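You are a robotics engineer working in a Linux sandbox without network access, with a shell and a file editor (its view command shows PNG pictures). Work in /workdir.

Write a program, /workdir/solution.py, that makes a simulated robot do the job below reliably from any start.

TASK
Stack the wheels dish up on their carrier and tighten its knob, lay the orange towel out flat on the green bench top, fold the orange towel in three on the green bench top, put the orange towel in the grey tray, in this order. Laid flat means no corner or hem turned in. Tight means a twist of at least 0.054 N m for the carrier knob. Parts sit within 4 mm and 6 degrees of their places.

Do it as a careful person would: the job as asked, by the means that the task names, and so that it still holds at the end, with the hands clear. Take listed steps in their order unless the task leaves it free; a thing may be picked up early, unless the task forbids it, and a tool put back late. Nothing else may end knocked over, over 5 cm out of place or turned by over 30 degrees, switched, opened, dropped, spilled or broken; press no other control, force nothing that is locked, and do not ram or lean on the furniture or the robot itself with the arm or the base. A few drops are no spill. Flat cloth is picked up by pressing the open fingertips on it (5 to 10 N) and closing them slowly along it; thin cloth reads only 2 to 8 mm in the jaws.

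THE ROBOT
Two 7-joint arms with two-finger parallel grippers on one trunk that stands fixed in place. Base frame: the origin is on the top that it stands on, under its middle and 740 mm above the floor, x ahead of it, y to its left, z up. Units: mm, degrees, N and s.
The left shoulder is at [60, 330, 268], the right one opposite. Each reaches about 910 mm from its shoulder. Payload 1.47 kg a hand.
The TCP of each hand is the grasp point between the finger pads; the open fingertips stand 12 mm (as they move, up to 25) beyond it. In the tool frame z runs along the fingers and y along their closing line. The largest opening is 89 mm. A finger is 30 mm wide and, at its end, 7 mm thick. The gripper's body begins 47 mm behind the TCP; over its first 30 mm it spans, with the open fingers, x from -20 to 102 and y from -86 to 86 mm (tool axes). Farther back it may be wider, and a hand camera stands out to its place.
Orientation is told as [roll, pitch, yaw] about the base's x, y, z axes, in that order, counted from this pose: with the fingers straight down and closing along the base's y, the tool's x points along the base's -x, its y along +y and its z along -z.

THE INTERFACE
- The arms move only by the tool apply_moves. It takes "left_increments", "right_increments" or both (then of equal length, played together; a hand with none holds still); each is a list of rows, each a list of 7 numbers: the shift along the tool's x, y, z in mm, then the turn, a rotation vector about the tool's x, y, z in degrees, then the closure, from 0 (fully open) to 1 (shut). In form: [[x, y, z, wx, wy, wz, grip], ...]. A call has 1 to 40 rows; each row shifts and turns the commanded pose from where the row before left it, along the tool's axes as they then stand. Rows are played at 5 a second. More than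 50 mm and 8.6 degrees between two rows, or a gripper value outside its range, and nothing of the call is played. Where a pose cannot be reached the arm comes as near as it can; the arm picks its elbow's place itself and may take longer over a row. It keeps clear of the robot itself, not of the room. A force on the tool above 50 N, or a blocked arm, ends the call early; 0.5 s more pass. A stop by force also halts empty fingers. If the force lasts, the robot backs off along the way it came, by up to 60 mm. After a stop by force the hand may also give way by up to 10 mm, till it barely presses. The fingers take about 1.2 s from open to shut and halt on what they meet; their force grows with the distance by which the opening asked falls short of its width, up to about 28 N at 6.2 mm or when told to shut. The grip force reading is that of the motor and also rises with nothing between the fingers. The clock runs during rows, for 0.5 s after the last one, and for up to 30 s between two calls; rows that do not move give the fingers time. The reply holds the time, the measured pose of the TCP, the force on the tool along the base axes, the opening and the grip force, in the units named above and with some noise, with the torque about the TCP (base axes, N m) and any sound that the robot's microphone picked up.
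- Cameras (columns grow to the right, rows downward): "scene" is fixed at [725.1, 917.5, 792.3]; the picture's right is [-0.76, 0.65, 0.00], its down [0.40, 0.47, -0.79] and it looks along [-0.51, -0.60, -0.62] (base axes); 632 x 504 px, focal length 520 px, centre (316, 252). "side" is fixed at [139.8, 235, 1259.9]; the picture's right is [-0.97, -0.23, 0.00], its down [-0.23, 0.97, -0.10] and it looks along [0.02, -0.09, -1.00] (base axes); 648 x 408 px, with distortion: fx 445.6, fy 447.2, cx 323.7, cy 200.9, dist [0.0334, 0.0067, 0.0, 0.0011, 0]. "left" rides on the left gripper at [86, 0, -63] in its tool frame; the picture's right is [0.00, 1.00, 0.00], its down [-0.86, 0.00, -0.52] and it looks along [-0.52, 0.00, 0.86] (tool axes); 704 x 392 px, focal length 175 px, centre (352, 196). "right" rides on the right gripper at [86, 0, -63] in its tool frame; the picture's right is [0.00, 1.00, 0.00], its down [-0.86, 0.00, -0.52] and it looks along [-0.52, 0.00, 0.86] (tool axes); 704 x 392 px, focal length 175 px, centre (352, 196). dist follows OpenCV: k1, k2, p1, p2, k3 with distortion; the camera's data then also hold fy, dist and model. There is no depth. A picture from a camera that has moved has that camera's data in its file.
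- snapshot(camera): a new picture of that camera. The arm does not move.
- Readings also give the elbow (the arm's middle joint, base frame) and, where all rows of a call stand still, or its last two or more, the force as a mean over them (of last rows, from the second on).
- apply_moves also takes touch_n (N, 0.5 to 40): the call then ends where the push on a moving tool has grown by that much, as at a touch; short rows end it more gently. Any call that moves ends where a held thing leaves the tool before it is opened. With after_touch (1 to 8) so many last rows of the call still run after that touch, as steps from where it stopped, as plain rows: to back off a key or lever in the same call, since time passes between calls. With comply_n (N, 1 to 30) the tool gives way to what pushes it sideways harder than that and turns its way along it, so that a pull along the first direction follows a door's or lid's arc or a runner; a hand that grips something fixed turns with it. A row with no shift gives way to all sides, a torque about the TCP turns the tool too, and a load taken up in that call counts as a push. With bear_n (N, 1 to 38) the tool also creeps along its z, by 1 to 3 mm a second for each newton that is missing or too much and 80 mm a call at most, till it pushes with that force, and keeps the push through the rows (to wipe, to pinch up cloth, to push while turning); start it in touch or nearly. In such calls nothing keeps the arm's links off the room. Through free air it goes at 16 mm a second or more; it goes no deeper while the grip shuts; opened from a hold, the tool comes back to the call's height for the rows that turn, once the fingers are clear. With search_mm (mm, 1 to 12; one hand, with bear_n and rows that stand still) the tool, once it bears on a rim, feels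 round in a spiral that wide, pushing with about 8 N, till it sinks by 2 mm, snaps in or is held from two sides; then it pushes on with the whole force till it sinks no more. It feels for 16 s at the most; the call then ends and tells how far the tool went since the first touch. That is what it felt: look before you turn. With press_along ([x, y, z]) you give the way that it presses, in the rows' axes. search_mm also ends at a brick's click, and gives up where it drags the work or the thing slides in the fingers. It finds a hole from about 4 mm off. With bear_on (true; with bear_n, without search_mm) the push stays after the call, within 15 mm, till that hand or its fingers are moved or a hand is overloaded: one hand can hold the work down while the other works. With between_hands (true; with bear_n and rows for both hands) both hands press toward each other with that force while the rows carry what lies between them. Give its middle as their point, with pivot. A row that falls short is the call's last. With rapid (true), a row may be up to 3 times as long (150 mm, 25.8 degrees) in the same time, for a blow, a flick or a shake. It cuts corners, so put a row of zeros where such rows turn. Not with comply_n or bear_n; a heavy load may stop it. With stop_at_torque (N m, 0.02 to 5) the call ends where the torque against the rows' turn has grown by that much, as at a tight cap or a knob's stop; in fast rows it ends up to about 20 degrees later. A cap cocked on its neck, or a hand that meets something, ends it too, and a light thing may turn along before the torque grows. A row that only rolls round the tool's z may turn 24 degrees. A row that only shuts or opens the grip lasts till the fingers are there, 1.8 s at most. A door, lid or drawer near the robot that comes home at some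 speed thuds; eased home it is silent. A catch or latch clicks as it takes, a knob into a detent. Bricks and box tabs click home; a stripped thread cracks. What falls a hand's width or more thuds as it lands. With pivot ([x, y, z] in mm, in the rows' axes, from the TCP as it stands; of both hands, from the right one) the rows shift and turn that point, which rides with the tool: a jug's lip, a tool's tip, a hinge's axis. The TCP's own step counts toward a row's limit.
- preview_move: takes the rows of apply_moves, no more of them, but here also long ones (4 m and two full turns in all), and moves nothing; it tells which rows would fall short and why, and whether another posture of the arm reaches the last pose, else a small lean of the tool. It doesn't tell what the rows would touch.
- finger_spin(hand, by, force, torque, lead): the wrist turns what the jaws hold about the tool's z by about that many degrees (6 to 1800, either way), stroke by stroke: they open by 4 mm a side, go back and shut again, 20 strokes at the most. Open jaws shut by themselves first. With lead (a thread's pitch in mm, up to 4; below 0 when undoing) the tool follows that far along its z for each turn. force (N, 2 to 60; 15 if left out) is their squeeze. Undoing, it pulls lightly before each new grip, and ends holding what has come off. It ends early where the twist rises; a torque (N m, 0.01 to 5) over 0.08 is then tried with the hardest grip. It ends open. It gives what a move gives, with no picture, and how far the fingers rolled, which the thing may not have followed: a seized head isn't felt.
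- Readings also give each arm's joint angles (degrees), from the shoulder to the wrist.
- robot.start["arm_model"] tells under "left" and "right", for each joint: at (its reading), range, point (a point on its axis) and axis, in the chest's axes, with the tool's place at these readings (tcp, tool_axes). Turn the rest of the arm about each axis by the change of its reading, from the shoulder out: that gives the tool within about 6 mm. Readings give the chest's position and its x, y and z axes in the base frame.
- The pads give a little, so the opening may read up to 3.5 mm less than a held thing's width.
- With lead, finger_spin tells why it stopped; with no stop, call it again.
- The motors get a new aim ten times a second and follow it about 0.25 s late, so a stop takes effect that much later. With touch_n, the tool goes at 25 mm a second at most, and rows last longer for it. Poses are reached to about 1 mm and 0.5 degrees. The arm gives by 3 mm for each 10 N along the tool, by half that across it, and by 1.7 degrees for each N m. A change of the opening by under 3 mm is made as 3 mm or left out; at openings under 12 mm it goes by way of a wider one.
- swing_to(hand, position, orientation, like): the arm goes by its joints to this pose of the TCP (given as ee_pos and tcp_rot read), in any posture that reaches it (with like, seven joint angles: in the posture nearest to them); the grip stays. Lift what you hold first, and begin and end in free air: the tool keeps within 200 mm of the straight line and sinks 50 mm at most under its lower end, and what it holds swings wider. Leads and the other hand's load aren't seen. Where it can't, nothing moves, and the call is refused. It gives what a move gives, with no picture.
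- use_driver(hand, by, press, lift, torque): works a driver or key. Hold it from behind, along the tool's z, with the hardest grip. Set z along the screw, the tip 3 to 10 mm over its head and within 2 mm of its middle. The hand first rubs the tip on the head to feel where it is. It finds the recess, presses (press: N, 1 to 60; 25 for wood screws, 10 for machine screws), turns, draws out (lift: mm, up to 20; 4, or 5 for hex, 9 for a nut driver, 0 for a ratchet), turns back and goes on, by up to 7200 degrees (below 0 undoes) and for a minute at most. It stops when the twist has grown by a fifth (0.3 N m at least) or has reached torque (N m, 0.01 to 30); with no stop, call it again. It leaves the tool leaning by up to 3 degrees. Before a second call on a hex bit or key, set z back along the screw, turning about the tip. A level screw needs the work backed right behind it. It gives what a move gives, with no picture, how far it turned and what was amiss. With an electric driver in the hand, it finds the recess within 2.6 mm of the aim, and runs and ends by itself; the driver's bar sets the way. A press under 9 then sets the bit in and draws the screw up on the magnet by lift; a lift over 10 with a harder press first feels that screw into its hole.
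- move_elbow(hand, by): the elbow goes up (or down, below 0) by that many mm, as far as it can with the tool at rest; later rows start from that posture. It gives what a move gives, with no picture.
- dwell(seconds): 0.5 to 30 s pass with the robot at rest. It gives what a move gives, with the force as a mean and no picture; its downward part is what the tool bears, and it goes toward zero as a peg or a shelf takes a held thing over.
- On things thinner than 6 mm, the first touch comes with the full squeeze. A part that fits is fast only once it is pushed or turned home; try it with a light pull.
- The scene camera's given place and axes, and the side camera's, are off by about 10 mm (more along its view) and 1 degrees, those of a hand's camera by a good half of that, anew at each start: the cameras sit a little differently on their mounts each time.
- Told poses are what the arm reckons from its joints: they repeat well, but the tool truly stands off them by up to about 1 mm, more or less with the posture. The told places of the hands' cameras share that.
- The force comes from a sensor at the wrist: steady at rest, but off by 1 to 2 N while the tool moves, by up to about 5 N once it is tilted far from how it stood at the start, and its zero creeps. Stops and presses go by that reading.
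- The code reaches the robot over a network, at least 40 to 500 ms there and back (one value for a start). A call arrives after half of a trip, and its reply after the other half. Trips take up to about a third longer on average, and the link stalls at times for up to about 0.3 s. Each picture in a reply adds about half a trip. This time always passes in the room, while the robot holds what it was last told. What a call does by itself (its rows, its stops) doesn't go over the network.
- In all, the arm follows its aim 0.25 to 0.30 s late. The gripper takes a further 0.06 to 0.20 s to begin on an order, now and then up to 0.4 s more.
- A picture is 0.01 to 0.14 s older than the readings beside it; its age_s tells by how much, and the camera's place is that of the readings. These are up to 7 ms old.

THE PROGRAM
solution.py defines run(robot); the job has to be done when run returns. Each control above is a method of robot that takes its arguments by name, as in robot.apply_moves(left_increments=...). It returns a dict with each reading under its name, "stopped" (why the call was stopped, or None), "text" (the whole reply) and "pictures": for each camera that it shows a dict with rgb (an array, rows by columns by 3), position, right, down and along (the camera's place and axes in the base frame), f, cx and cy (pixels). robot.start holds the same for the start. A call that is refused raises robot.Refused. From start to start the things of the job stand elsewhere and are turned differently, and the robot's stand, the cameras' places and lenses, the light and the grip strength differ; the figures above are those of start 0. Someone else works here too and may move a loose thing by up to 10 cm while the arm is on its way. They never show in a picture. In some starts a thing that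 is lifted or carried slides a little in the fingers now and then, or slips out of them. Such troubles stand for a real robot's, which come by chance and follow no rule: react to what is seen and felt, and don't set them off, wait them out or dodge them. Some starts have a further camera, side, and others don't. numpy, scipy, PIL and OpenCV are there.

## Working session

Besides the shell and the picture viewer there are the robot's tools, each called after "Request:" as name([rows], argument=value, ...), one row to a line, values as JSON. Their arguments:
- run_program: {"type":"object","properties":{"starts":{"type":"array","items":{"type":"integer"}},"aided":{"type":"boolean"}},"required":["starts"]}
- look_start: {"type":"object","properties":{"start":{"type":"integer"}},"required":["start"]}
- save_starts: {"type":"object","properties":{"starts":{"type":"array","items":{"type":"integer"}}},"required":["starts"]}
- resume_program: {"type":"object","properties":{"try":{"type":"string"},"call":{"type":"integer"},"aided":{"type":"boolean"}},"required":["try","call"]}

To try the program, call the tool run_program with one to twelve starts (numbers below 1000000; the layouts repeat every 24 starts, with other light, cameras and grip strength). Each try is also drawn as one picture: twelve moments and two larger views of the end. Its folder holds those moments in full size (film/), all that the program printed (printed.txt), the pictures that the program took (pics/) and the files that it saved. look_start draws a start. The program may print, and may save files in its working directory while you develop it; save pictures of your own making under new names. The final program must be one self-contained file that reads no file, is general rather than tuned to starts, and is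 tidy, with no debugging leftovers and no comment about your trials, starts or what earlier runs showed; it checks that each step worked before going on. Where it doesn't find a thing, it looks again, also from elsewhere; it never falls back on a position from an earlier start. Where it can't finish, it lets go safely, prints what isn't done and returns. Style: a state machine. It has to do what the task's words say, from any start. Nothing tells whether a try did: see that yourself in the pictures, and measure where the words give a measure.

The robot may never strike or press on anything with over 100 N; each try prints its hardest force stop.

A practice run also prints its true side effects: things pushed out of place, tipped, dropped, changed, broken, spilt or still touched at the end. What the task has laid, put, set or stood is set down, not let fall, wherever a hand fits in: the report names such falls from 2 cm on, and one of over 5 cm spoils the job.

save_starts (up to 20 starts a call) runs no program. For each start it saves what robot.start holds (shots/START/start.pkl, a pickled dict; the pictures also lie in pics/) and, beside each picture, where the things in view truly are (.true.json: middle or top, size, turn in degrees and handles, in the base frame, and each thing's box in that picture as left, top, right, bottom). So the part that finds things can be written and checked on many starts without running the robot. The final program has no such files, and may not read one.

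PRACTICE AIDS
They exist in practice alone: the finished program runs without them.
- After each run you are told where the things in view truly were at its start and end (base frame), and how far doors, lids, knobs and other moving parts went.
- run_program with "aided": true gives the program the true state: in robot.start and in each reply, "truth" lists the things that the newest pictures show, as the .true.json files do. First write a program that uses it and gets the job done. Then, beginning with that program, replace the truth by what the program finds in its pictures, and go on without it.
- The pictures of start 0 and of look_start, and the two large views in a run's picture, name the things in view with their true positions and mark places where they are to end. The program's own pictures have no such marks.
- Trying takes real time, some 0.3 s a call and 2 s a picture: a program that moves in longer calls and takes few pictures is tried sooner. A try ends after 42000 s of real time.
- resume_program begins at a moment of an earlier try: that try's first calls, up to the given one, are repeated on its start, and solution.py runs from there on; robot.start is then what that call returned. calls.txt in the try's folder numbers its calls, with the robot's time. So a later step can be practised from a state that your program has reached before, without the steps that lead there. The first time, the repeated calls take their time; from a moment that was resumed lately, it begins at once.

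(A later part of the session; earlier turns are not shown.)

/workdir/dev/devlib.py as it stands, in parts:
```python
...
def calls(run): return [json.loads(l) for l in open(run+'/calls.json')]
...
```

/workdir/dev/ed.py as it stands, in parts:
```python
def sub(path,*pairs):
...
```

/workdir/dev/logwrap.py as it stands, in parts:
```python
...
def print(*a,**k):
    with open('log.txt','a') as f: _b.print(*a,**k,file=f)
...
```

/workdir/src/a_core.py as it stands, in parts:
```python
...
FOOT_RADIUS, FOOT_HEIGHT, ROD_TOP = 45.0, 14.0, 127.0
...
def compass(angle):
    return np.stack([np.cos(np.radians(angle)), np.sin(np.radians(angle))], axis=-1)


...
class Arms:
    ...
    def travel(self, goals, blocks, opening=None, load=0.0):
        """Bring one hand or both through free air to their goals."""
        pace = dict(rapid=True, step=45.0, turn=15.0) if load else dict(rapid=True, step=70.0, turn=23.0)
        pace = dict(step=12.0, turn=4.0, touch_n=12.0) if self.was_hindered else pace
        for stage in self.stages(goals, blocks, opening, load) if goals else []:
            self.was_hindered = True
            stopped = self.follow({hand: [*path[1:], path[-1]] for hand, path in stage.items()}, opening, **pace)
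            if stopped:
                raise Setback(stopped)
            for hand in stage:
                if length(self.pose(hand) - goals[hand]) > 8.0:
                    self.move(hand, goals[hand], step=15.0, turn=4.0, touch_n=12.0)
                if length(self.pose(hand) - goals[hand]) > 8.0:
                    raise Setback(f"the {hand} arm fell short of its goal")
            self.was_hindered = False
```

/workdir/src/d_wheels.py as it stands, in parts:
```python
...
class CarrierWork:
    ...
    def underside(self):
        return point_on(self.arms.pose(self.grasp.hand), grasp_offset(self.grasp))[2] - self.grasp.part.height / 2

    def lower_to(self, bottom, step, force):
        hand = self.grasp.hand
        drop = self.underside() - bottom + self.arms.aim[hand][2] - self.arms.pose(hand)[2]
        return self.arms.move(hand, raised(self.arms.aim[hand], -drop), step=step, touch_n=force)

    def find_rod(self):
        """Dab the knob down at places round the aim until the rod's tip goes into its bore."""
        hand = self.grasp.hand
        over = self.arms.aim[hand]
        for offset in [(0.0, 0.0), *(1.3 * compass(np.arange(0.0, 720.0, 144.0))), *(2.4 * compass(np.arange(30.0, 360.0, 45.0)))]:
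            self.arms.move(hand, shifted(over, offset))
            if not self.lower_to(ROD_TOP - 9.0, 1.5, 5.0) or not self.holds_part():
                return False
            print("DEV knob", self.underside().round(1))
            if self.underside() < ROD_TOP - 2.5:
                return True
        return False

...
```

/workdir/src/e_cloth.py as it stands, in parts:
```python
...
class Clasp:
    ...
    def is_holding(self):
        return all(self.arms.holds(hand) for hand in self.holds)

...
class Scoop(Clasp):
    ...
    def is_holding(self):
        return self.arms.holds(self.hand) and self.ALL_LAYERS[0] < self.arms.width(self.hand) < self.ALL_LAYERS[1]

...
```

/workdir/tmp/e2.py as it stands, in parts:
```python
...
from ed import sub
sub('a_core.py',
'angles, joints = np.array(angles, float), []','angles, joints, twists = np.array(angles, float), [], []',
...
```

```bash
cd /workdir; cat src/f_towel.py
```

```text
# --------------------------------------------------------------------------------- the towel

HEM_INSET = 12.0  # of a pinch, from the edge of the cloth
CREASE_AT = 115.0  # a third of the towel's length, less what the bends take up
STRIP_HANG = 240.0  # of the folded towel, held by one end
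SCOOPS = ((20.0, 56.0), (-20.0, 66.0), (-25.0, 52.0), (30.0, 70.0), (10.0, 62.0))  # twist and opening, tried in turn
MOST_DRAGS = 4

# The two corners of a short hem, and by how many mm it misses lying flat (below 0 where it does).
Hem = namedtuple("Hem", "left right flaw")


def corner_hold(corner, line):
    """A hold just inside the corner, across whichever of its sides runs more nearly along the line."""
    turn = min((wrap(bearing(arm) - line, 180.0) for arm in corner.arms), key=abs)
    return Hold(corner.point + corner.inward * (17.0 if corner.merit > 0.6 else 23.0), line + turn)


def pair_merit(outline, one, two):
    """How much two corners look like the ends of one short hem."""
    line, apart = two.point - one.point, length(two.point - one.point)
    aimed = [max(arm @ unit(way * line) for arm in corner.arms) for corner, way in ((one, 1), (two, -1))]
    steps = (one.index - two.index) % len(outline.points)
    run = Outline.STEP * min(steps, len(outline.points) - steps)
    whole = math.exp(-((apart - TOWEL_WIDTH) / 14.0) ** 2 - ((run - apart) / 25.0) ** 2)
    return (one.merit + two.merit + 0.4 * sum(aimed) + whole
            - max(run - 290.0, 0.0) / 70.0 - max(170.0 - run, 0.0) / 50.0 - max(apart - 275.0, 0.0) / 100.0)


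def ends_of(oblong):
    """The middles of the two short sides, by their bearings."""
    return {end: oblong.centre + compass(end) * oblong.length / 2 for end in (oblong.angle, oblong.angle + 180.0)}


def lift_stations(station, middle, hang):
    """Stations that draw a lying cloth up over its middle without dragging it."""
    return [np.array([*(station[:2] + part * (middle - station[:2])), z, station[3], 0.94 * station[4]])
            for part, z in ((0.0, station[2] + 35.0), (0.3, 0.55 * hang), (1.0, hang + 10.0))]


def fold_shifts(way, travel):
    """Shifts that carry a crease `travel` along the way, high enough to lift the trailing layer off the rest."""
    return [np.array([*(compass(way) * run), z]) for run, z in (
        (5.0, 25.0), (50.0, 60.0), (110.0, 92.0), (travel - 74.0, 80.0), (travel - 39.0, 57.0), (travel - 12.0, 27.0), (travel, 8.0))]


class TowelWork:
    """The states that lay the towel out, fold it and put it in the tray."""

    def __init__(self, cell):
        self.cell, self.arms = cell, cell.arms
        self.outline = self.shape = self.clasp = None
        self.lay_side = self.drag_way = 0.0
        self.lifts = self.drags = self.scoops = 0
        self.spreads = []  # how much of the towel lay open at each lift by two corners
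        self.tail = np.zeros(2)  # the direction of the hem that was laid down first
        self.was_flat = self.is_pleated = self.is_stowed = False

    # Sensing.

    def see_towel(self):
        cell = self.cell
        if cell.towel is None:
            raise Setback("the towel is not in view")
        long_way = self.shape.angle if self.shape else 0.0
        size = (TOWEL_WIDTH, TOWEL_LENGTH / 3) if self.is_pleated else (TOWEL_LENGTH, TOWEL_WIDTH)
        for z in (245.0, 300.0):
            view = cell.look_down_on(oblong_corners(Oblong(cell.towel, long_way, *size), -30.0), z)
            self.outline = Outline(view, cell.towel, cell.floor(cell.towel) + (6.0 if self.is_pleated else 2.0))
            moved = length(self.outline.box.centre - cell.towel)
            cell.towel, long_way = self.outline.box[:2]
            if self.outline.is_whole and moved < 90.0:
                break
        self.shape = self.outline.box
        cell.notice_moves(view)
        print("DEV outline", np.round([*cell.towel, *self.outline.box[1:], self.outline.area / 910.0]), self.outline.is_whole)

    def see_hem(self, way):
        """The short hem on that side, from right above it, where a raised edge does not look longer."""
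        box = self.shape
        strip = Oblong(box.centre + compass(way) * box.length / 2, way, 0.0, box.width)
        outline = Outline(self.cell.look_down_on(oblong_corners(strip, -30.0), 170.0, ahead=75.0), box.centre)
        left, right = outline.tip(way + 45.0), outline.tip(way - 45.0)
        flaws = (TOWEL_WIDTH - 14.0 - length(left - right), outline.hollow(left, right) - 7.0,
                 outline.bluntness(way + 45.0) - 8.5, outline.bluntness(way - 45.0) - 8.5,
                 -3.0 - self.cell.clearance(resampled([left, right], 20)).min())
        print("DEV hem", round(way), np.round(flaws))
        return Hem(left, right, max(flaws))

    def spread(self):
        """The share of the towel's area that its outline covers."""
        return self.outline.area / (TOWEL_LENGTH * TOWEL_WIDTH)

    def is_spread(self):
        """Whether the towel is nearly all open, and nearly all on the free bench."""
        return (self.spread() > 0.85 and abs(self.shape.width - TOWEL_WIDTH) < 24.0
                and self.cell.clearance(self.outline.points).min() > -25.0)

    def is_flat(self):
        """Whether all four sides are full and all four corners square. If not, the worse hem is to trail."""
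        ahead, behind = self.see_hem(self.drag_way), self.see_hem(self.drag_way + 180.0)
        side_flaw = TOWEL_LENGTH - 14.0 - min(length(ahead.left - behind.right), length(ahead.right - behind.left))
        print("DEV flat", np.round([length(ahead.left - behind.right), length(ahead.right - behind.left)]), round(max(ahead.flaw, behind.flaw, side_flaw), 1))
        if ahead.flaw > max(behind.flaw, 0.0):
            self.drag_way += 180.0
        return max(ahead.flaw, behind.flaw, side_flaw) < 3.0 * (self.drags > 1) + max(self.lifts - 12, 0)

    def is_folded(self, slack):
        """Whether the outline is that of the towel folded in three."""
        box = self.outline.box
        print("DEV shape", np.round(box[2:]), round(self.outline.area / (box.length * box.width), 3))
        return (max(abs(box.length - TOWEL_WIDTH), abs(box.width - TOWEL_LENGTH / 3)) < slack
                and self.outline.area > (box.length - slack / 2) * (box.width - slack / 2))

    def hangs_by_one_hand(self):
        return bool(self.clasp) and len(self.clasp.holds) == 2 and sum(map(self.arms.holds, HANDS)) == 1

    def may_stow_again(self):
        return self.clasp.is_holding() and len(self.clasp.ways_tried) < 4

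    # Planning.

    def is_stuck(self):
        """Whether lifting by two corners has stopped opening the towel any further."""
        patience = 2 if self.spread() < 0.7 else 6
        return len(self.spreads) > patience and max(self.spreads[-patience:]) < max(self.spreads[:-patience]) + 0.03

    def choose_corners(self):
        """A clasp of two corners that share a hem, best not the one held last, else of the best single corner."""
        cell, corners = self.cell, self.outline.corners()
        pairs = sorted(((pair_merit(self.outline, one, two) + 0.2 * self.tail @ unit(one.point + two.point - 2 * cell.towel), one, two)
                        for one, two in product(corners, corners)
                        if length(one.point - two.point) > 140.0 and abs(bearing(one.point - two.point) - 90.0) < 89.0),
                       key=lambda pair: -pair[0])
        options = [(merit, {"left": corner_hold(one, bearing(one.point - two.point)),
                            "right": corner_hold(two, bearing(one.point - two.point))})
                   for merit, one, two in pairs[:5] if not self.is_stuck()]
        options += [(0.5 * corner.merit, {hand: corner_hold(corner, bearing(corner.inward) + 90.0)})
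                    for corner in corners for hand in HANDS]
        options += [(-0.5, {hand: Hold(cell.towel, 90.0)}) for hand in HANDS]
        clasps = [(merit, plan_clasp(cell, holds)) for merit, holds in options]
        print("DEV corners", [(round(merit, 1), round(clasp.score)) for merit, clasp in clasps[:5]])
        return max(clasps, key=lambda pair: pair[0] + 0.012 * pair[1].score + 0.03 * min(pair[1].score + 35.0, 0.0))[1]

    def inside_hem(self, point, inward, inset):
        """The point on the line through the given one that lies `inset` inside the outline."""
        line = point + np.outer(np.arange(-20.0, 45.0), compass(inward))
        return next((place for place in line if self.outline.depth(place) >= 0.0), point) + inset * compass(inward)

    def hem_clasps(self, box, inward, inset, margins, onward=()):
        """Two-handed clasps of the hem from which `inward` leads over the cloth, each margin in from its ends."""
        middle = box.centre - compass(inward) * box.length / 2
        for hem in (hem for hem in (wrap(inward + 90.0), wrap(inward - 90.0)) if abs(wrap(hem - 90.0)) < 110.0):
            for margin in margins:
                ends = {hand: middle + SIDE[hand] * compass(hem) * (box.width / 2 - margin) for hand in HANDS}
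                clasp = plan_clasp(self.cell, {hand: Hold(self.inside_hem(ends[hand], inward, inset), hem) for hand in HANDS}, onward)
                clasp.score -= 0.3 * (margin - margins[0])
                yield clasp

    def free_run(self, box, way, most):
        """How far, up to `most`, the towel can move this way and stay clear of things."""
        hem, runs = resampled(oblong_corners(box._replace(angle=way))[:2], 20), np.arange(5.0, most + 1.0, 5.0)
        least = min(14.0, self.cell.clearance(hem).min() - 3.0)
        clear = self.cell.clearance(hem + runs[:, None, None] * compass(way)).min(1) > least
        return runs[np.logical_and.accumulate(clear)].max(initial=0.0)

    def lay_options(self, site):
        """(merit, way, stations) for laying the hanging towel on the site, best with room to drag it back."""
        hem, span = self.clasp.station[3:]
        ends = [hem + wrap(site.angle + 90.0 - hem)] if span else [
            hem + wrap(site.angle + 90.0 - hem, 180.0) + turn for turn in (-180.0, 0.0, 180.0)]
        for end in ends:
            for merit, way in ((0.0, end + self.lay_side), (-40.0, end - self.lay_side)):
                for beyond in {0.0, self.free_run(site, way, 45.0 - self.free_run(site, way + 180.0, 25.0))}:
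                    lay = lay_stations(site.centre + beyond * compass(way), way, end, span, site.length)
                    stations = [*approach(self.clasp, self.clasp.station, lay[0], site.length), *lay]
                    yield merit + 0.2 * beyond + self.clasp.plan(stations)[0], way, stations

    def drag_option(self, way):
        """(run, clasp) for drawing the towel along this way by the hem on that side."""
        clasp = max(self.hem_clasps(self.shape, way + 180.0, 30.0, (30.0, 50.0)), key=lambda clasp: clasp.score)
        return clasp.slide_range(way, self.free_run(self.shape, way, 45.0)) * (clasp.score > -70.0), clasp

    def scoop_options(self, edges):
        """Every way to scoop at these edges, each given under its bearing from the strip."""
        return [Scoop(self.cell, hand, edges[end], end, side, *SCOOPS[self.scoops % len(SCOOPS)])
                for hand, end, side in product(HANDS, edges, (-1.0, 1.0))]

    def stow_option(self, scoop, start, way):
        """(merit, stations to the tray, stations into it) for laying the hanging strip down along this way.

        Its tail is drawn over the tray's rim, which keeps it from tucking under.
        """
        cell, ahead = self.cell, azimuth(scoop.hand, self.cell.tray.centre) - scoop.to_hem[scoop.hand]
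        lay = lay_stations(cell.tray.centre + 7.0 * compass(way), way, ahead + wrap(way - ahead), 0.0, TOWEL_WIDTH, scoop.gathered, 56.0)
        lay[:, 2] += np.where(lay[:, 2] > 20.0, TRAY_HEIGHT, TRAY_FLOOR)
        lay = np.insert(lay, -1, raised(lay[-1], 9.0), axis=0)
        there = [*approach(scoop, start, lay[0], STRIP_HANG), raised(lay[0], 20.0)]
        cramped = 0.1 * max(-cell.bench.margin(lay[0]), 0.0) + 0.5 * max(110.0 - length(lay[0, :2] - cell.carrier), 0.0)
        return scoop.plan([start, *there, *lay])[0] - cramped - 0.02 * abs(lay[0, 3] - start[3]), there, lay

    def stow_way(self, scoop):
        """(merit, way) of the better direction in which to lay the strip into the tray."""
        start, angle = lift_stations(scoop.station, self.shape.centre, STRIP_HANG)[-1], self.cell.tray.angle
        return max((self.stow_option(scoop, start, way)[0] - 60.0 * sum(abs(wrap(way - tried)) < 90.0 for tried in scoop.ways_tried), way)
                   for way in (angle, angle + 180.0))

    # States.

    def check_towel(self):
        self.see_towel()
        self.is_pleated = self.is_pleated and self.is_folded(36.0 if self.scoops else 28.0)
        if self.is_pleated:
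            return State.SCOOP_TOWEL
        self.drag_way += wrap(self.shape.angle - self.drag_way, 180.0)
        self.was_flat = self.is_spread() and self.is_flat()
        if self.was_flat and self.drags:
            return State.FOLD_TOWEL
        return State.SMOOTH_TOWEL if self.is_spread() and self.drags < MOST_DRAGS else State.LIFT_TOWEL

    def lift_towel(self):
        """Lift the towel by its corners and let it hang out."""
        self.spreads.append(self.spread())
        clasp = self.clasp = self.choose_corners()
        self.lifts += 1
        self.spreads *= len(clasp.holds) == 2
        self.lay_side = math.copysign(90.0, wrap(bearing(clasp.station[:2] - self.cell.towel) - clasp.station[3]))
        if not clasp.take(self.outline):
            return State.CHECK_TOWEL
        clasp.carry(lift_stations(clasp.station, self.cell.towel, TOWEL_LENGTH))
        if len(clasp.holds) == 2:
            clasp.stretch()
        if not clasp.is_holding():
            raise Setback("the towel slipped out")
        return State.LAY_TOWEL

    def lay_towel(self):
        """Lay the hanging towel down on a free place, with the same side up as it was taken."""
        if not self.clasp.is_holding():
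            self.clasp = self.clasp.remaining()
            self.cell.go(self.clasp.poses)
        by_long_side = self.clasp.station[4] > TOWEL_WIDTH
        site = choose_site(self.cell, *((TOWEL_WIDTH, TOWEL_LENGTH) if by_long_side else (TOWEL_LENGTH, TOWEL_WIDTH)))
        _, way, stations = max(self.lay_options(site), key=lambda option: option[0])
        print("DEV site", np.round([*site.centre, site.angle, self.clasp.station[4]]))
        print("DEV side", "same" if abs(way - stations[-1][3] - self.lay_side) < 1 else "flip", round(way))
        self.clasp.carry(stations)
        self.clasp.let_go()
        self.cell.towel, self.shape, self.tail = site.centre, site, compass(way + 180.0)
        self.drag_way, self.drags = way + 180.0, 0
        return State.CHECK_TOWEL

    def smooth_towel(self):
        """Draw the towel along the bench by one hem, under the fingertips, so that the rest pulls straight."""
        way = self.drag_way
        run, clasp = self.drag_option(way)
        if run < 25.0 and not self.was_flat and self.drag_option(way + 180.0)[0] > run:
            way += 180.0
            run, clasp = self.drag_option(way)
        print("DEV drag", round(way), run, round(clasp.score))
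        if run < 15.0:
            return State.FOLD_TOWEL if self.was_flat else State.LIFT_TOWEL
        if clasp.press(self.outline, 16.0, 4.5):
            clasp.slide(run * compass(way))
        self.drags += 1
        return State.CHECK_TOWEL

    def fold_towel(self):
        """Pinch up a crease a third of the way along and carry it to the far hem, which pleats the towel in three."""
        shape, options, self.scoops = self.shape, [], 0
        for way in (shape.angle, shape.angle + 180.0):
            strip = Oblong(shape.centre + compass(way) * TOWEL_LENGTH / 3, way + 90.0, TOWEL_WIDTH, TOWEL_LENGTH / 3)
            in_reach = max(scoop.score for scoop in self.scoop_options(ends_of(strip)))
            shifts = fold_shifts(way, shape.length - CREASE_AT - 12.0)
            for clasp in self.hem_clasps(shape, way, CREASE_AT, (25.0, 45.0, 60.0), shifts[2::2]):
                clasp.wrists, stations = Clasp.UNTWISTED, [shifted(clasp.station, by) for by in shifts]
                options.append((clasp.score + clasp.plan(stations)[0] + 0.5 * in_reach, clasp, stations, strip))
        _, clasp, stations, strip = max(options, key=lambda option: option[0])
        print("DEV fold", round(strip.angle - 90), round(clasp.score), round(clasp.station[4]))
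        if clasp.take(self.outline):
            clasp.carry(stations, step=16.0)
            clasp.let_go()
            self.cell.towel, self.shape, self.is_pleated = strip.centre, strip, True
        return State.CHECK_TOWEL

    def scoop_towel(self):
        """Take the folded towel by one end and let it hang."""
        cell, shape = self.cell, self.shape
        if not self.scoops:
            cell.look_at_tray()
        edges = {end: self.inside_hem(edge, end + 180.0, 0.0) for end, edge in ends_of(shape).items()}
        scoop = self.clasp = max(self.scoop_options(edges), key=lambda scoop: scoop.score + self.stow_way(scoop)[0])
        print("DEV stow", scoop.hand, round(scoop.station[3]), round(scoop.score), np.round(self.stow_way(scoop)))
        self.scoops += 1
        if not scoop.take(self.outline):
            return State.CHECK_TOWEL
        high = lift_stations(scoop.station, shape.centre, STRIP_HANG)[1:]
        scoop.go_on_from_here()
        scoop.carry(high, step=24.0)
        if not scoop.is_holding():
            raise Setback("a layer of the towel slipped out")
        return State.STOW_TOWEL

    def stow_towel(self):
        """Bring the hanging strip to the tray, see that the tray is still there, and lay the strip into it."""
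        cell, scoop = self.cell, self.clasp
        scoop.go_on_from_here()
        way = self.stow_way(scoop)[1]
        scoop.ways_tried.append(way)
        scoop.carry(self.stow_option(scoop, scoop.station, way)[1])
        cell.notice_moves(cell.look(scoop.hand))
        way += wrap(cell.tray.angle - way, 180.0)
        scoop.carry(self.stow_option(scoop, scoop.station, way)[2], step=20.0)
        scoop.let_go(lean=scoop.poses[scoop.hand][4:])
        cell.towel = cell.tray.centre
        return State.CHECK_TRAY

    def check_tray(self):
        cell = self.cell
        self.outline = Outline(cell.look_at_tray(), cell.towel, TRAY_FLOOR + 6.0)
        self.is_stowed = self.is_folded(36.0) and tray_outline(cell.tray).gap(self.outline.points).max() < 1.0
        print("DEV outline", np.round([*self.outline.box.centre, *self.outline.box[1:], self.outline.area / 910.0]), self.is_stowed)
        return State.DONE if self.is_stowed else State.CHECK_TOWEL
```

```bash
cd /workdir; cat dev/ed.py; python3 - <<'E'
import sys; sys.path.insert(0,'dev')
from ed import sub
sub('d_wheels.py',
'''        hand = self.grasp.hand
        over = self.arms.aim[hand]
        for offset in [(0.0, 0.0), *(1.3 * compass(np.arange(0.0, 720.0, 144.0))), *(2.4 * compass(np.arange(30.0, 360.0, 45.0)))]:
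''','''        hand, tip_level = self.grasp.hand, ROD_TOP
        over, near, far = self.arms.aim[hand], compass(np.arange(0.0, 720.0, 144.0)), compass(np.arange(30.0, 360.0, 45.0))
        for offset in [(0.0, 0.0), *(1.3 * near), *(2.4 * far), (0.0, 0.0)]:
''',
'''            if self.underside() < ROD_TOP - 2.5:
                return True
''','''            if self.underside() < tip_level - 2.5:
                return True
            tip_level = np.clip(self.underside(), tip_level, ROD_TOP + 2.0)
''')
sub('a_core.py', 'pace = dict(rapid=True, step=45.0, turn=15.0) if load', 'pace = dict(step=28.0, turn=8.4) if load')
sub('f_towel.py', 'return self.clasp.is_holding() and len(self.clasp.ways_tried) < 4', 'return isinstance(self.clasp, Scoop) and self.clasp.is_holding() and len(self.clasp.ways_tried) < 4')
E
ls; ls runs 2>/dev/null | tail -30
```

```text
def sub(path,*pairs):
    p='/workdir/src/'+path; s=open(p).read()
    for a,b in zip(pairs[::2],pairs[1::2]):
        if isinstance(a,tuple):
            i=s.index(a[0]); j=s.index(a[1],i+1) if a[1] else len(s); s=s[:i]+b+s[j:]
        else:
            assert s.count(a)==1,(s.count(a),a); s=s.replace(a,b)
    open(p,'w').write(s)
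__pycache__
dev
pics
runs
shots
solution.py
src
start0
tmp
016_start9
016_start96
016_start97
016_start98
016_start99
017_start100
017_start101
017_start102
017_start107
017_start108
017_start110
017_start113
017_start115
017_start7
017_start97
017_start98
017_start99
018_start100
019_start100
019_start101
019_start102
019_start107
019_start108
019_start110
019_start111
019_start114
019_start115
019_start96
019_start97
019_start99
```

```bash
cd /workdir; cat dev/show.py dev/tale.py dev/sn.py; cat dev/dryall.sh
```

```text
import sys; sys.path.insert(0,'/workdir/dev')
from devlib import *
run=glob.glob('/workdir/runs/'+sys.argv[1])[0]; a,b=int(sys.argv[2]),int(sys.argv[3]); hs=sys.argv[4] if len(sys.argv)>4 else 'lr'; J='j' in hs
I=lambda v:'['+' '.join('%.0f'%x for x in v)+']'
F=lambda v:'['+' '.join('%.1f'%x for x in v)+']'
for c in calls(run):
    if not a<=c['n']<=b: continue
    r=c['r']; kw={k:(len(v) if 'incr' in k else v) for k,v in c['kw'].items()}; kw=' '.join(f"{k.replace('_increments','')}={v}" for k,v in kw.items())
    if c['name']=='snapshot':
        print(c['n'],'snap',kw,[ (t['name'][-7:],I(t['centre']),t.get('tilt'),t.get('yaw')) for t in r.get('truth',[]) if 'centre' in t and 'tray' not in t['name'] and 'towel' not in t['name']] if 't' in hs else '',
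              [([I(p) for p in t['own_corners']],t['lies_open'],t['top_z']) for t in r.get('truth',[]) if 'towel' in t['name']] if 'c' in hs else ''); continue
    o=f"{c['n']} t={r['clock']:.0f} {c['name'][:6]} {kw}"
    for h in('left','right'):
        if h[0] in hs and (h in kw or c['name']!='apply_moves'): o+=f" |{h[0]} {F(r[h+'_ee_pos'])} {I(r[h+'_tcp_rot'])} w{r[h+'_gripper_width']}"+(f" J{I(r[h+'_joint angles'])} E{I(r[h+'_elbow'])}" if J else f" F{F(r[h+'_contact_force'])} Tz{r[h+'_wrist_torque'][2]} g{r[h+'_finger_force']:.0f}")
    print(o,(r['stopped'] or '')[:70], '; '.join(l[:200] for l in r['text'].split('\n') if not l.startswith(('left_','right_','chest','clock','stopped','hardest','stops so')) and 'joints allow' not in l))
"""tale.py RUN starts: one compact line per towel cycle"""
import sys,re
for s in sys.argv[2:]:
    out=[];on=False
    for l in open(f'/workdir/runs/{sys.argv[1]}_start{s}/log.txt'):
        w=re.sub(r'[\[\],]',' ',l).split()
        if not w: continue
        if w[0]!='DEV': out.append('{'+l.strip()[:70]+'}'); continue
        k=w[1]
        if k=='CHECK_TOWEL' and not on: on=True; out.append('@%s'%w[3])
        if k=='LIFT_TOWEL': out.append('|#'+w[2])
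        elif k=='outline' and on: out.append('%d'%float(w[7]))
        elif k=='widths': out.append(('' if len(w)==4 else 'one')+('miss' if min(map(float,w[2:]))<1.15 else ''))
        elif k=='site': out.append('s%d'%float(w[5]))
        elif k=='side' and w[2]=='flip': out.append('FLIP')
        elif k=='flat': out.append('(%d)'%round(float(w[4])))
        elif k=='drag': out.append('d%d'%float(w[3]))
        elif k=='FOLD_TOWEL': out.append('FOLD#'+w[2])
        elif k=='SCOOP_TOWEL': out.append('SC#'+w[2])
        elif k=='scoop': out.append('w'+w[2])
        elif k=='shape': out.append('%dx%d'%(float(w[2]),float(w[3])))
        elif k=='STOW_TOWEL': out.append('STOW#'+w[2])
        elif k in('tray','carrier') and w[2]=='moved': out.append(k+'-moved')
    print(s,' '.join(filter(None,out)))
"""sn.py RUN_startS:call ... : those snapshots side by side (tmp/b.png)"""
import sys; sys.path.insert(0,'/workdir/dev')
from devlib import *
ims=[]
for a in sys.argv[1:]:
    run,n=a.split(':'); f,cam,last,tr,n=[x for x in shots('/workdir/runs/'+run) if x[4]>=int(n)][0]
    im=cv2.imread(f); cv2.putText(im,f'{run} #{n} {cam}',(4,14),0,.5,(255,255,255)); ims.append(im); print(f)
cv2.imwrite('/workdir/tmp/b.png',grid(ims,2))
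#!/bin/bash
cd /workdir
(timeout 550 python3 dev/dry.py q 0 1 2 3 4 5 6 7 8 9 > tmp/d1.txt 2>&1 &  timeout 550 python3 dev/dry.py q 10 11 12 13 14 15 16 17 18 19 > tmp/d2.txt 2>&1; wait); cat tmp/d1.txt tmp/d2.txt | sed 's/_TOWEL//g' | cut -c1-260
```

```bash
cd /workdir; python3 dev/tale.py 017 7 113 102; ls runs/017_start102; grep -n "N" runs/017_start102/log.txt | grep -v DEV | head; python3 dev/show.py 017_start102 0 900 lr | grep -i "force\|blocked" | cut -c1-330 | tail -12
```

```text
7 {BRING_OVER_ROD: stopped in row 4 (left hand): the held thing left the } @354.7 37 |#188 s216 72 |#203 {LIFT_TOWEL: stopped in row 3 (right hand): the held thing left the too} 73 |#221 s244 91 (14) d45 93 (8) d45 95 (9) d45 97 (-1) FOLD#288 32 260x117 SC#299 w5.2 32 258x119 SC#311 w6.1 w6.1 STOW#320 269x129 35 {The job is done.}
113 {BRING_OVER_ROD: stopped in row 5 (right hand): the held thing left the} {BRING_OVER_ROD: there is no room for the elbow} @447.4 35 |#205 {LIFT_TOWEL: the towel slipped out} s0 35 |#224 s172 95 (2) d45 97 (-2) FOLD#280 33 258x118 SC#290 w7.6 w7.3 STOW#302 261x125 33 {The job is done.}
102 @317.9 39 |#178 s220 96 (2) d40 96 (1) d40 97 (-1) FOLD#237 33 262x119 SC#252 w6.4 w6.4 STOW#264 264x128 33 {The job is done.}
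calls.json
calls.txt
film
film.png
log.txt
pics
printed.txt
solution.py
states.pkl
44 t=79 apply_ left=6 touch_n=22.0 |l [313.8 -66.2 77.6] [-0 -18 56] w55.0 F[-2.1 -2.5 1.5] Tz-0.05 g26 stopped in row 4 (left hand): the force on the tool changed by as much 
45 t=80 apply_ left=24 touch_n=4.0 |l [313.9 -66.0 77.5] [-0 -19 56] w55.0 F[-0.9 -2.9 1.5] Tz-0.04 g26 stopped in row 3 (left hand): the force on the tool changed by as much 
49 t=89 apply_ left=10 touch_n=3.0 |l [186.1 -4.8 36.1] [0 -22 56] w55.0 F[-0.6 0.1 1.0] Tz-0.06 g26 stopped in row 5 (left hand): the force on the tool changed by as much 
63 t=108 apply_ left=10 touch_n=4.0 |l [310.8 -68.4 136.1] [-0 -22 55] w55.0 F[-0.6 -0.2 0.3] Tz-0.05 g27 stopped in row 10 (left hand): the force on the tool changed by as muc 
66 t=122 apply_ left=5 touch_n=4.0 |l [313.3 -65.6 44.4] [0 -22 55] w55.0 F[-2.7 -2.0 -0.5] Tz-0.05 g27 stopped in row 4 (left hand): the force on the tool changed by as much 
82 t=146 apply_ left=10 touch_n=3.0 |l [364.4 58.2 30.2] [0 -22 26] w56.0 F[-0.9 0.2 1.2] Tz-0.03 g28 stopped in row 9 (left hand): the force on the tool changed by as much 
98 t=170 apply_ left=4 touch_n=4.0 |l [310.0 -62.5 69.9] [0 -22 26] w56.3 F[-0.4 0.1 0.9] Tz-0.03 g27 stopped in row 4 (left hand): the force on the tool changed by as much 
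114 t=194 apply_ left=4 touch_n=4.0 |l [314.8 -60.6 97.7] [-0 -0 26] w56.3 F[-0.4 0.2 1.1] Tz0.0 g27 stopped in row 4 (left hand): the force on the tool changed by as much 
145 t=237 apply_ left=9 touch_n=3.0 |l [317.2 -59.6 152.1] [-0 -0 -82] w29.1 F[-0.9 1.2 1.0] Tz0.01 g28 stopped in row 8 (left hand): the force on the tool changed by as much 
173 t=315 finger hand=left by=900 force=15 torque=0.08 lead=1.25 |l [316.8 -59.5 148.9] [0 -0 45] w44.8 F[0.1 0.3 0.7] Tz-0.01 g0 |r [358.8 -638.6 239.3] [0 0 134] w89.0 F[0.2 0.1 -0.4] Tz-0.01 g0 the twist at the wrist rose to the torque asked for fingers rolled: 63.0; strokes: 3
186 t=348 apply_ left=34 right=34 touch_n=2.0 |l [361.4 -185.2 390.5] [5 -11 -112] w1.6 F[0.4 -0.6 0.7] Tz-0.05 g28 |r [284.5 -398.7 389.7] [11 4 69] w2.6 F[0.6 1.5 -0.1] Tz-0.01 g6 stopped in row 14 (left hand): the force on the tool changed by as muc 
211 t=407 apply_ left=7 right=7 |l [84.3 125.7 29.3] [1 15 -27] w15.7 F[0.1 0.4 2.8] Tz0.03 g0 |r [233.4 -2.9 27.2] [-0 -0 93] w15.7 F[0.0 0.9 0.0] Tz-0.01 g0 stopped in row 4 (left hand): the force on the tool passed its limit a 
```

```bash
cd /workdir; python3 dev/show.py 017_start102 203 216 lr | cut -c1-430; python3 dev/show.py 017_start102 208 212 lj | cut -c1-300; grep -n "SMOOTH\|drag\|pinch" runs/017_start102/log.txt | head; python3 - <<'E'
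import sys; sys.path.insert(0,'/workdir/dev')
from devlib import *
for c in calls('/workdir/runs/017_start102'):
    if c['n']==211: print(c['r']['text'][:900]); print(c['kw'])
E
```

```text
203 t=385 apply_ right=8 rapid=True |r [344.4 241.6 169.5] [0 -0 -116] w33.6 F[-0.2 0.2 -0.1] Tz0.0 g0  
204 snap camera=right  
205 t=390 apply_ right=20 rapid=True |r [357.8 -639.4 241.0] [-0 0 134] w33.6 F[0.0 0.4 -0.7] Tz0.0 g0  
206 t=393 swing_ hand=left position=[358.7030992973688, 639.31611414562, 240.0] orientation=[0.0, 0.0, -133.99999999999997] like=[-46.0, 0.0, 0.0, 117.0, 0.0, 63.0, 0.0] |l [359.0 639.5 239.8] [0 0 -134] w33.6 F[0.3 0.5 1.0] Tz0.01 g0 |r [358.6 -639.7 240.8] [0 0 134] w33.6 F[0.2 0.5 -0.6] Tz0.0 g0  
207 t=397 apply_ left=16 rapid=True |l [88.4 134.6 85.3] [0 15 -27] w15.7 F[0.7 0.1 0.8] Tz0.03 g0  
208 t=403 apply_ right=28 rapid=True |r [234.8 0.8 84.9] [0 0 94] w15.7 F[0.0 0.3 -0.1] Tz0.0 g0  
209 snap camera=left  
210 t=406 apply_ left=9 right=9 |l [91.1 131.4 29.8] [0 15 -27] w16.0 F[0.3 -0.6 2.8] Tz0.03 g0 |r [237.9 3.4 27.0] [-0 -0 93] w15.7 F[-0.6 0.1 4.4] Tz0.0 g0  
211 t=407 apply_ left=7 right=7 |l [84.3 125.7 29.3] [1 15 -27] w15.7 F[0.1 0.4 2.8] Tz0.03 g0 |r [233.4 -2.9 27.2] [-0 -0 93] w15.7 F[0.0 0.9 0.0] Tz-0.01 g0 stopped in row 4 (left hand): the force on the tool passed its limit a 
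212 t=408 apply_ left=5 right=5 |l [84.8 125.7 99.0] [0 15 -27] w15.7 F[0.3 0.1 0.6] Tz0.02 g0 |r [232.9 -4.3 97.0] [-0 -0 93] w15.7 F[0.2 0.3 -0.5] Tz0.0 g0  
213 t=415 apply_ left=27 right=27 rapid=True |l [358.1 639.9 235.9] [0 -0 -134] w15.7 F[0.4 0.5 0.4] Tz0.0 g0 |r [359.0 -640.6 237.7] [-0 0 134] w15.7 F[0.3 0.9 -0.4] Tz0.0 g0  
214 t=420 apply_ right=19 rapid=True |r [261.0 174.6 244.8] [-0 0 136] w15.7 F[0.6 0.2 0.1] Tz0.0 g0  
215 snap camera=right  
216 t=422 apply_ right=7 rapid=True |r [106.6 -35.1 169.2] [0 0 -114] w15.7 F[0.3 0.7 -0.2] Tz0.0 g0  
208 t=403 apply_ right=28 rapid=True  
209 snap camera=left  
210 t=406 apply_ left=9 right=9 |l [91.1 131.4 29.8] [0 15 -27] w16.0 J[49 -20 29 172 33 41 -159] E[3 358 559]  
211 t=407 apply_ left=7 right=7 |l [84.3 125.7 29.3] [1 15 -27] w15.7 J[50 -19 30 172 33 40 -157] E[5 355 560] stopped in row 4 (left hand): the force on the tool passed its limit a 
212 t=408 apply_ left=5 right=5 |l [84.8 125.7 99.0] [0 15 -27] w15.7 J[51 -38 25 168 28 61 -154] E[-46 426 529]  
45:DEV pinch [array([ 448., -248.,   24.,   58.,    0.,    0.]), array([ 388., -402.,   24., -122.,   -0.,   -0.])]
57:DEV SMOOTH_TOWEL 204 385.1 4 [316.51290928 -59.78696223]
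58:DEV drag 228 40.0 -18
60:DEV pinch [array([  90.,  133.,   26., -207.,   13.,   -7.]), array([237.,   2.,  24., -87.,   0.,  -0.])]
66:DEV SMOOTH_TOWEL 219 425.6 4 [316.51290928 -59.78696223]
67:DEV drag 408 40.0 -3
68:DEV pinch [array([276., 345.,  25., 138.,   6.,  -5.]), array([422., 208.,  24., -42.,   0.,  -0.])]
77:DEV pinch [array([164., 219.,  26., -42.,  17., -15.]), array([317.,  81.,  24., -42.,   0.,  -0.])]
85:DEV pinch [array([441., 207.,  23.,  69.,   3.,  -1.])]
clock: 406.9
left_ee_pos: [84.3, 125.7, 29.3]
left_tcp_rot: [0.7, 14.7, -26.6]
left_contact_force: [0.1, 0.4, 2.8]
left_wrist_torque: [0.0, 0.01, 0.03]
left_gripper_width: 15.7
left_finger_force: 0.0
left_joint angles: [50.2, -19.3, 30.0, 171.7, 33.0, 40.1, -156.8]
left_elbow: [4.9, 355.2, 560.0]
right_ee_pos: [233.4, -2.9, 27.2]
right_tcp_rot: [-0.3, -0.3, 93.2]
right_contact_force: [0.0, 0.9, 0.0]
right_wrist_torque: [-0.11, 0.0, -0.01]
right_gripper_width: 15.7
right_finger_force: 0.1
right_joint angles: [61.4, 5.7, 0.7, 150.1, -0.3, 23.7, 149.1]
right_elbow: [98.2, -258.1, 553.9]
left joints allow a turn about the tool's z of: [20.0, -130.0]
right joints allow a turn about the tool's z of: [30.0, -330.0]
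chest position: [-0.0, 0.1, 268.2]
chest axes: [[1.0, 0.0, 0.0001], [0.0, 1.0, 0.0], [-0.0001, 0.0, 1.0]]
stops so far: 1, the hardest at 64 N
stopped in row 4 (left hand): the force
{'left_increments': [[1.9626, -5.3751, 0.5259, 0.0, 0.0, 0.0, 0.82], [1.9626, -5.3751, 0.5259, 0.0, 0.0, 0.0, 0.82], [1.9626, -5.3751, 0.5259, 0.0, 0.0, 0.0, 0.82], [1.9626, -5.3751, 0.5259, 0.0, 0.0, 0.0, 0.82], [1.9626, -5.3751, 0.5259, 0.0, 0.0, 0.0, 0.82], [1.9626, -5.3751, 0.5259, 0.0, 0.0, 0.0, 0.82], [1.9626, -5.3751, 0.5259, 0.0, 0.0, 0.0, 0.82]], 'right_increments': [[4.4422, 3.6341, 0.0, 0.0, 0.0, 0.0, 0.82], [4.4422, 3.6341, 0.0, 0.0, 0.0, 0.0, 0.82], [4.4422, 3.6341, 0.0, 0.0, 0.0, 0.0, 0.82], [4.4422, 3.6341, 0.0, 0.0, 0.0, 0.0, 0.82], [4.4422, 3.6341, 0.0, 0.0, 0.0, 0.0, 0.82], [4.4422, 3.6341, 0.0, 0.0, 0.0, 0.0, 0.82], [4.4422, 3.6341, 0.0, 0.0, 0.0, 0.0, 0.82]]}
```

```bash
cd /workdir; ls runs/017_start102/film; cat runs/017_start102/printed.txt | tail -20 | cut -c1-300; python3 dev/sn.py 017_start102:209 017_start102:215
```

```text
00_0s.png
01_27s.png
02_53s.png
03_91s.png
04_119s.png
05_150s.png
06_179s.png
07_226s.png
08_284s.png
09_357s.png
10_450s.png
11_552s.png
/workdir/runs/017_start102/pics/246_left.png
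/workdir/runs/017_start102/pics/252_right.png
```

View /workdir/tmp/b.png

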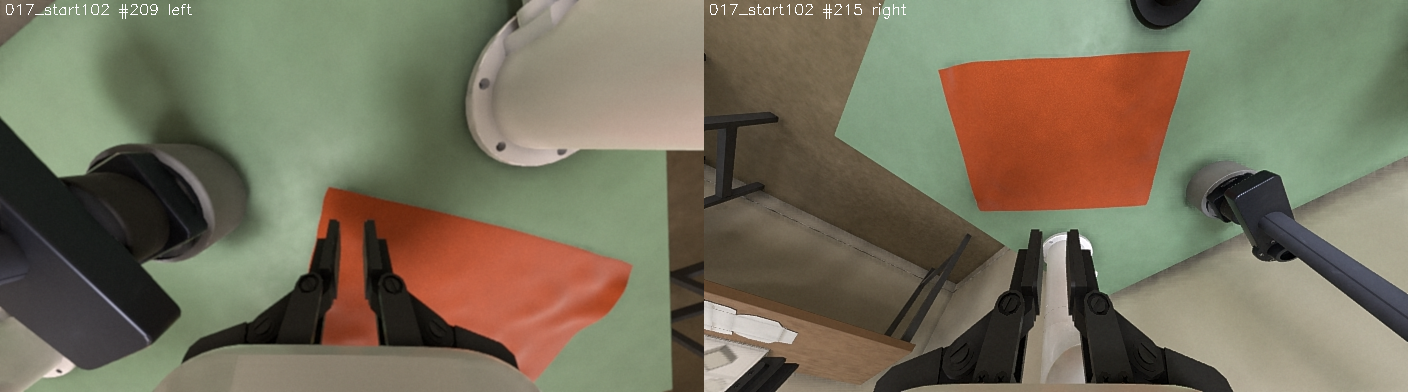

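View /workdir/start0/pics/000_scene.png

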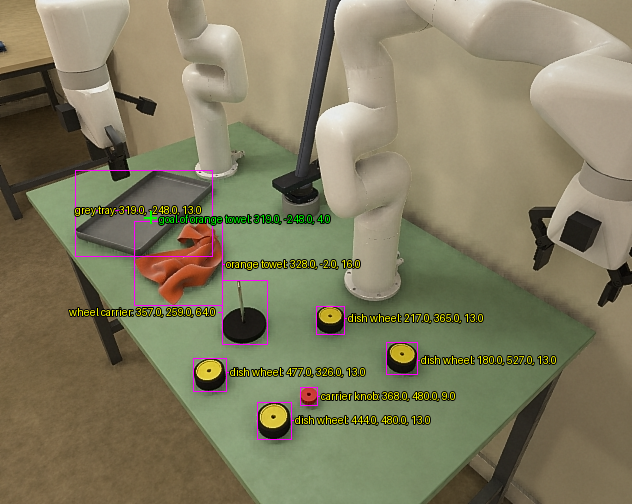

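```bash
cd /workdir; python3 - <<'E'
import sys; sys.path.insert(0,'/workdir/dev')
from devlib import *
for s in (7,113,102,97,98,100,108,115,99,101):
    last=None; print('start',s)
    for c in calls(f'/workdir/runs/017_start{s}'):
        for t in c['r'].get('truth',[]) or []:
            if 'tray' in t['name']:
                p=np.array([*t['centre'][:2],t.get('yaw',0)])
                if last is None or np.abs(p-last).max()>2: print('  ',c['n'],p.round(1)); last=p
E
python3 dev/show.py 017_start7 320 335 lr | cut -c1-260; python3 dev/show.py 017_start113 302 316 lr | cut -c1-260
```

```text
start 7
320 t=658 apply_ right=10 |r [448.0 16.2 275.1] [0 0 162] w6.1 F[0.2 -0.6 -0.4] Tz-0.01 g16  
321 t=663 apply_ right=23 |r [507.0 -355.7 287.2] [0 -0 96] w5.2 F[-0.2 -0.5 -0.4] Tz0.06 g28  
322 snap camera=right  
323 t=670 apply_ right=26 |r [244.0 -485.4 31.9] [-0 0 96] w5.2 F[-0.2 -0.8 2.5] Tz0.06 g28  
324 t=672 apply_ right=6 |r [219.9 -487.5 27.3] [-4 0 96] w53.9 F[1.5 -0.4 2.5] Tz0.0 g0  
325 t=673 apply_ right=3 |r [218.6 -487.2 96.6] [-4 0 96] w53.6 F[0.2 -0.2 -0.1] Tz0.0 g0  
326 t=675 apply_ right=7 rapid=True |r [332.8 -456.5 260.4] [0 0 102] w53.6 F[0.1 -0.5 -0.4] Tz0.0 g0  
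327 snap camera=right  
328 t=677 dwell seconds=1.0 |l [360.5 638.1 242.2] [-0 0 -134] w34.5 F[-0.2 -0.6 -0.2] Tz0.0 g0 |r [331.9 -455.9 260.4] [0 -0 102] w53.6 F[0.6 -0.3 -0.1] Tz0.0 g0  
329 t=679 apply_ left=2 |l [360.6 638.1 242.1] [-0 0 -134] w58.3 F[-0.3 -0.6 -0.2] Tz0.0 g0  
330 t=681 apply_ right=2 |r [331.9 -455.9 260.4] [0 -0 103] w77.7 F[0.2 -0.6 -0.1] Tz0.0 g0  
331 t=683 apply_ right=5 rapid=True |r [359.3 -638.9 240.8] [0 0 134] w77.7 F[0.1 -0.3 -0.1] Tz0.0 g0  
302 t=690 apply_ left=10 |l [417.0 10.0 273.7] [0 0 29] w6.7 F[0.4 -0.4 -1.2] Tz-0.02 g10  
303 t=695 apply_ left=20 |l [531.8 -237.7 294.3] [-17 21 113] w5.9 F[0.2 -0.6 -0.8] Tz0.0 g8  
304 snap camera=left  
305 t=702 apply_ left=26 |l [239.7 -275.6 32.5] [0 0 116] w5.9 F[0.9 -0.7 3.3] Tz-0.02 g9  
306 t=704 apply_ left=6 |l [219.7 -286.1 27.5] [-4 -0 116] w54.9 F[1.3 -0.4 3.2] Tz0.02 g1  
307 t=705 apply_ left=3 |l [217.8 -285.2 95.5] [-4 -0 116] w54.3 F[0.3 -0.6 -0.8] Tz-0.01 g0  
308 t=707 apply_ left=5 rapid=True |l [325.6 -253.3 260.3] [0 0 100] w54.3 F[0.2 -0.6 -0.5] Tz-0.01 g0  
309 snap camera=left  
310 t=709 dwell seconds=1.0 |l [325.4 -253.5 259.9] [0 0 100] w54.3 F[0.3 -0.5 -0.4] Tz-0.01 g0 |r [360.3 -640.4 237.3] [-0 -0 134] w33.6 F[0.4 0.4 -0.4] Tz0.0 g0  
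311 t=711 apply_ left=2 |l [325.4 -253.4 259.9] [0 0 100] w78.4 F[0.3 -0.7 -0.2] Tz-0.01 g0  
312 t=713 apply_ right=2 |r [360.2 -640.5 237.2] [-0 -0 134] w57.7 F[0.6 0.4 -0.3] Tz0.01 g0  
313 t=718 apply_ left=21 rapid=True |l [357.6 638.7 238.9] [0 0 -134] w78.4 F[0.5 -0.5 -0.3] Tz0.0 g0  Traceback (most recent call last):
  File "<stdin>", line 8, in <module>
KeyError: 'centre'
```

```bash
cd /workdir; python3 - <<'E'
import sys; sys.path.insert(0,'/workdir/dev')
from devlib import *
shown=0
for s in (7,113,102,97,98,100,108,115,99,101):
    last=None; print('start',s)
    for c in calls(f'/workdir/runs/017_start{s}'):
        for t in c['r'].get('truth',[]) or []:
            if 'tray' in t['name'] and 'goal' not in t['name']:
                if not shown: print(t); shown=1
                k=[k for k in t if isinstance(t[k],list) and len(t[k])==3][0]
                p=np.array([*t[k][:2],t.get('yaw',0) or 0])
                if last is None or np.abs(p-last).max()>2: print('  ',c['n'],p.round(1)); last=p
E
python3 dev/sn.py 017_start7:322 017_start7:327 017_start113:304 017_start113:309
```

```text
start 7
{'name': 'grey tray', 'top': [315.0, -448.0, 4.0], 'size': [190.0, 320.0], 'yaw': 116.0}
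   0 [ 315. -448.  116.]
   324 [ 299. -451.  116.]
start 113
   0 [ 329. -264.   96.]
   306 [ 301. -278.   96.]
start 102
   0 [ 223. -555.  104.]
start 97
   0 [ 206. -526.   98.]
start 98
   0 [ 219. -614.   71.]
start 100
   0 [ 194. -545.   95.]
start 108
   0 [ 204. -606.  105.]
start 115
   0 [ 245. -521.   95.]
start 99
   0 [ 286. -557.   69.]
start 101
   0 [ 326. -213.   78.]
/workdir/runs/017_start7/pics/367_right.png
/workdir/runs/017_start7/pics/373_right.png
/workdir/runs/017_start113/pics/349_left.png
/workdir/runs/017_start113/pics/355_left.png
```

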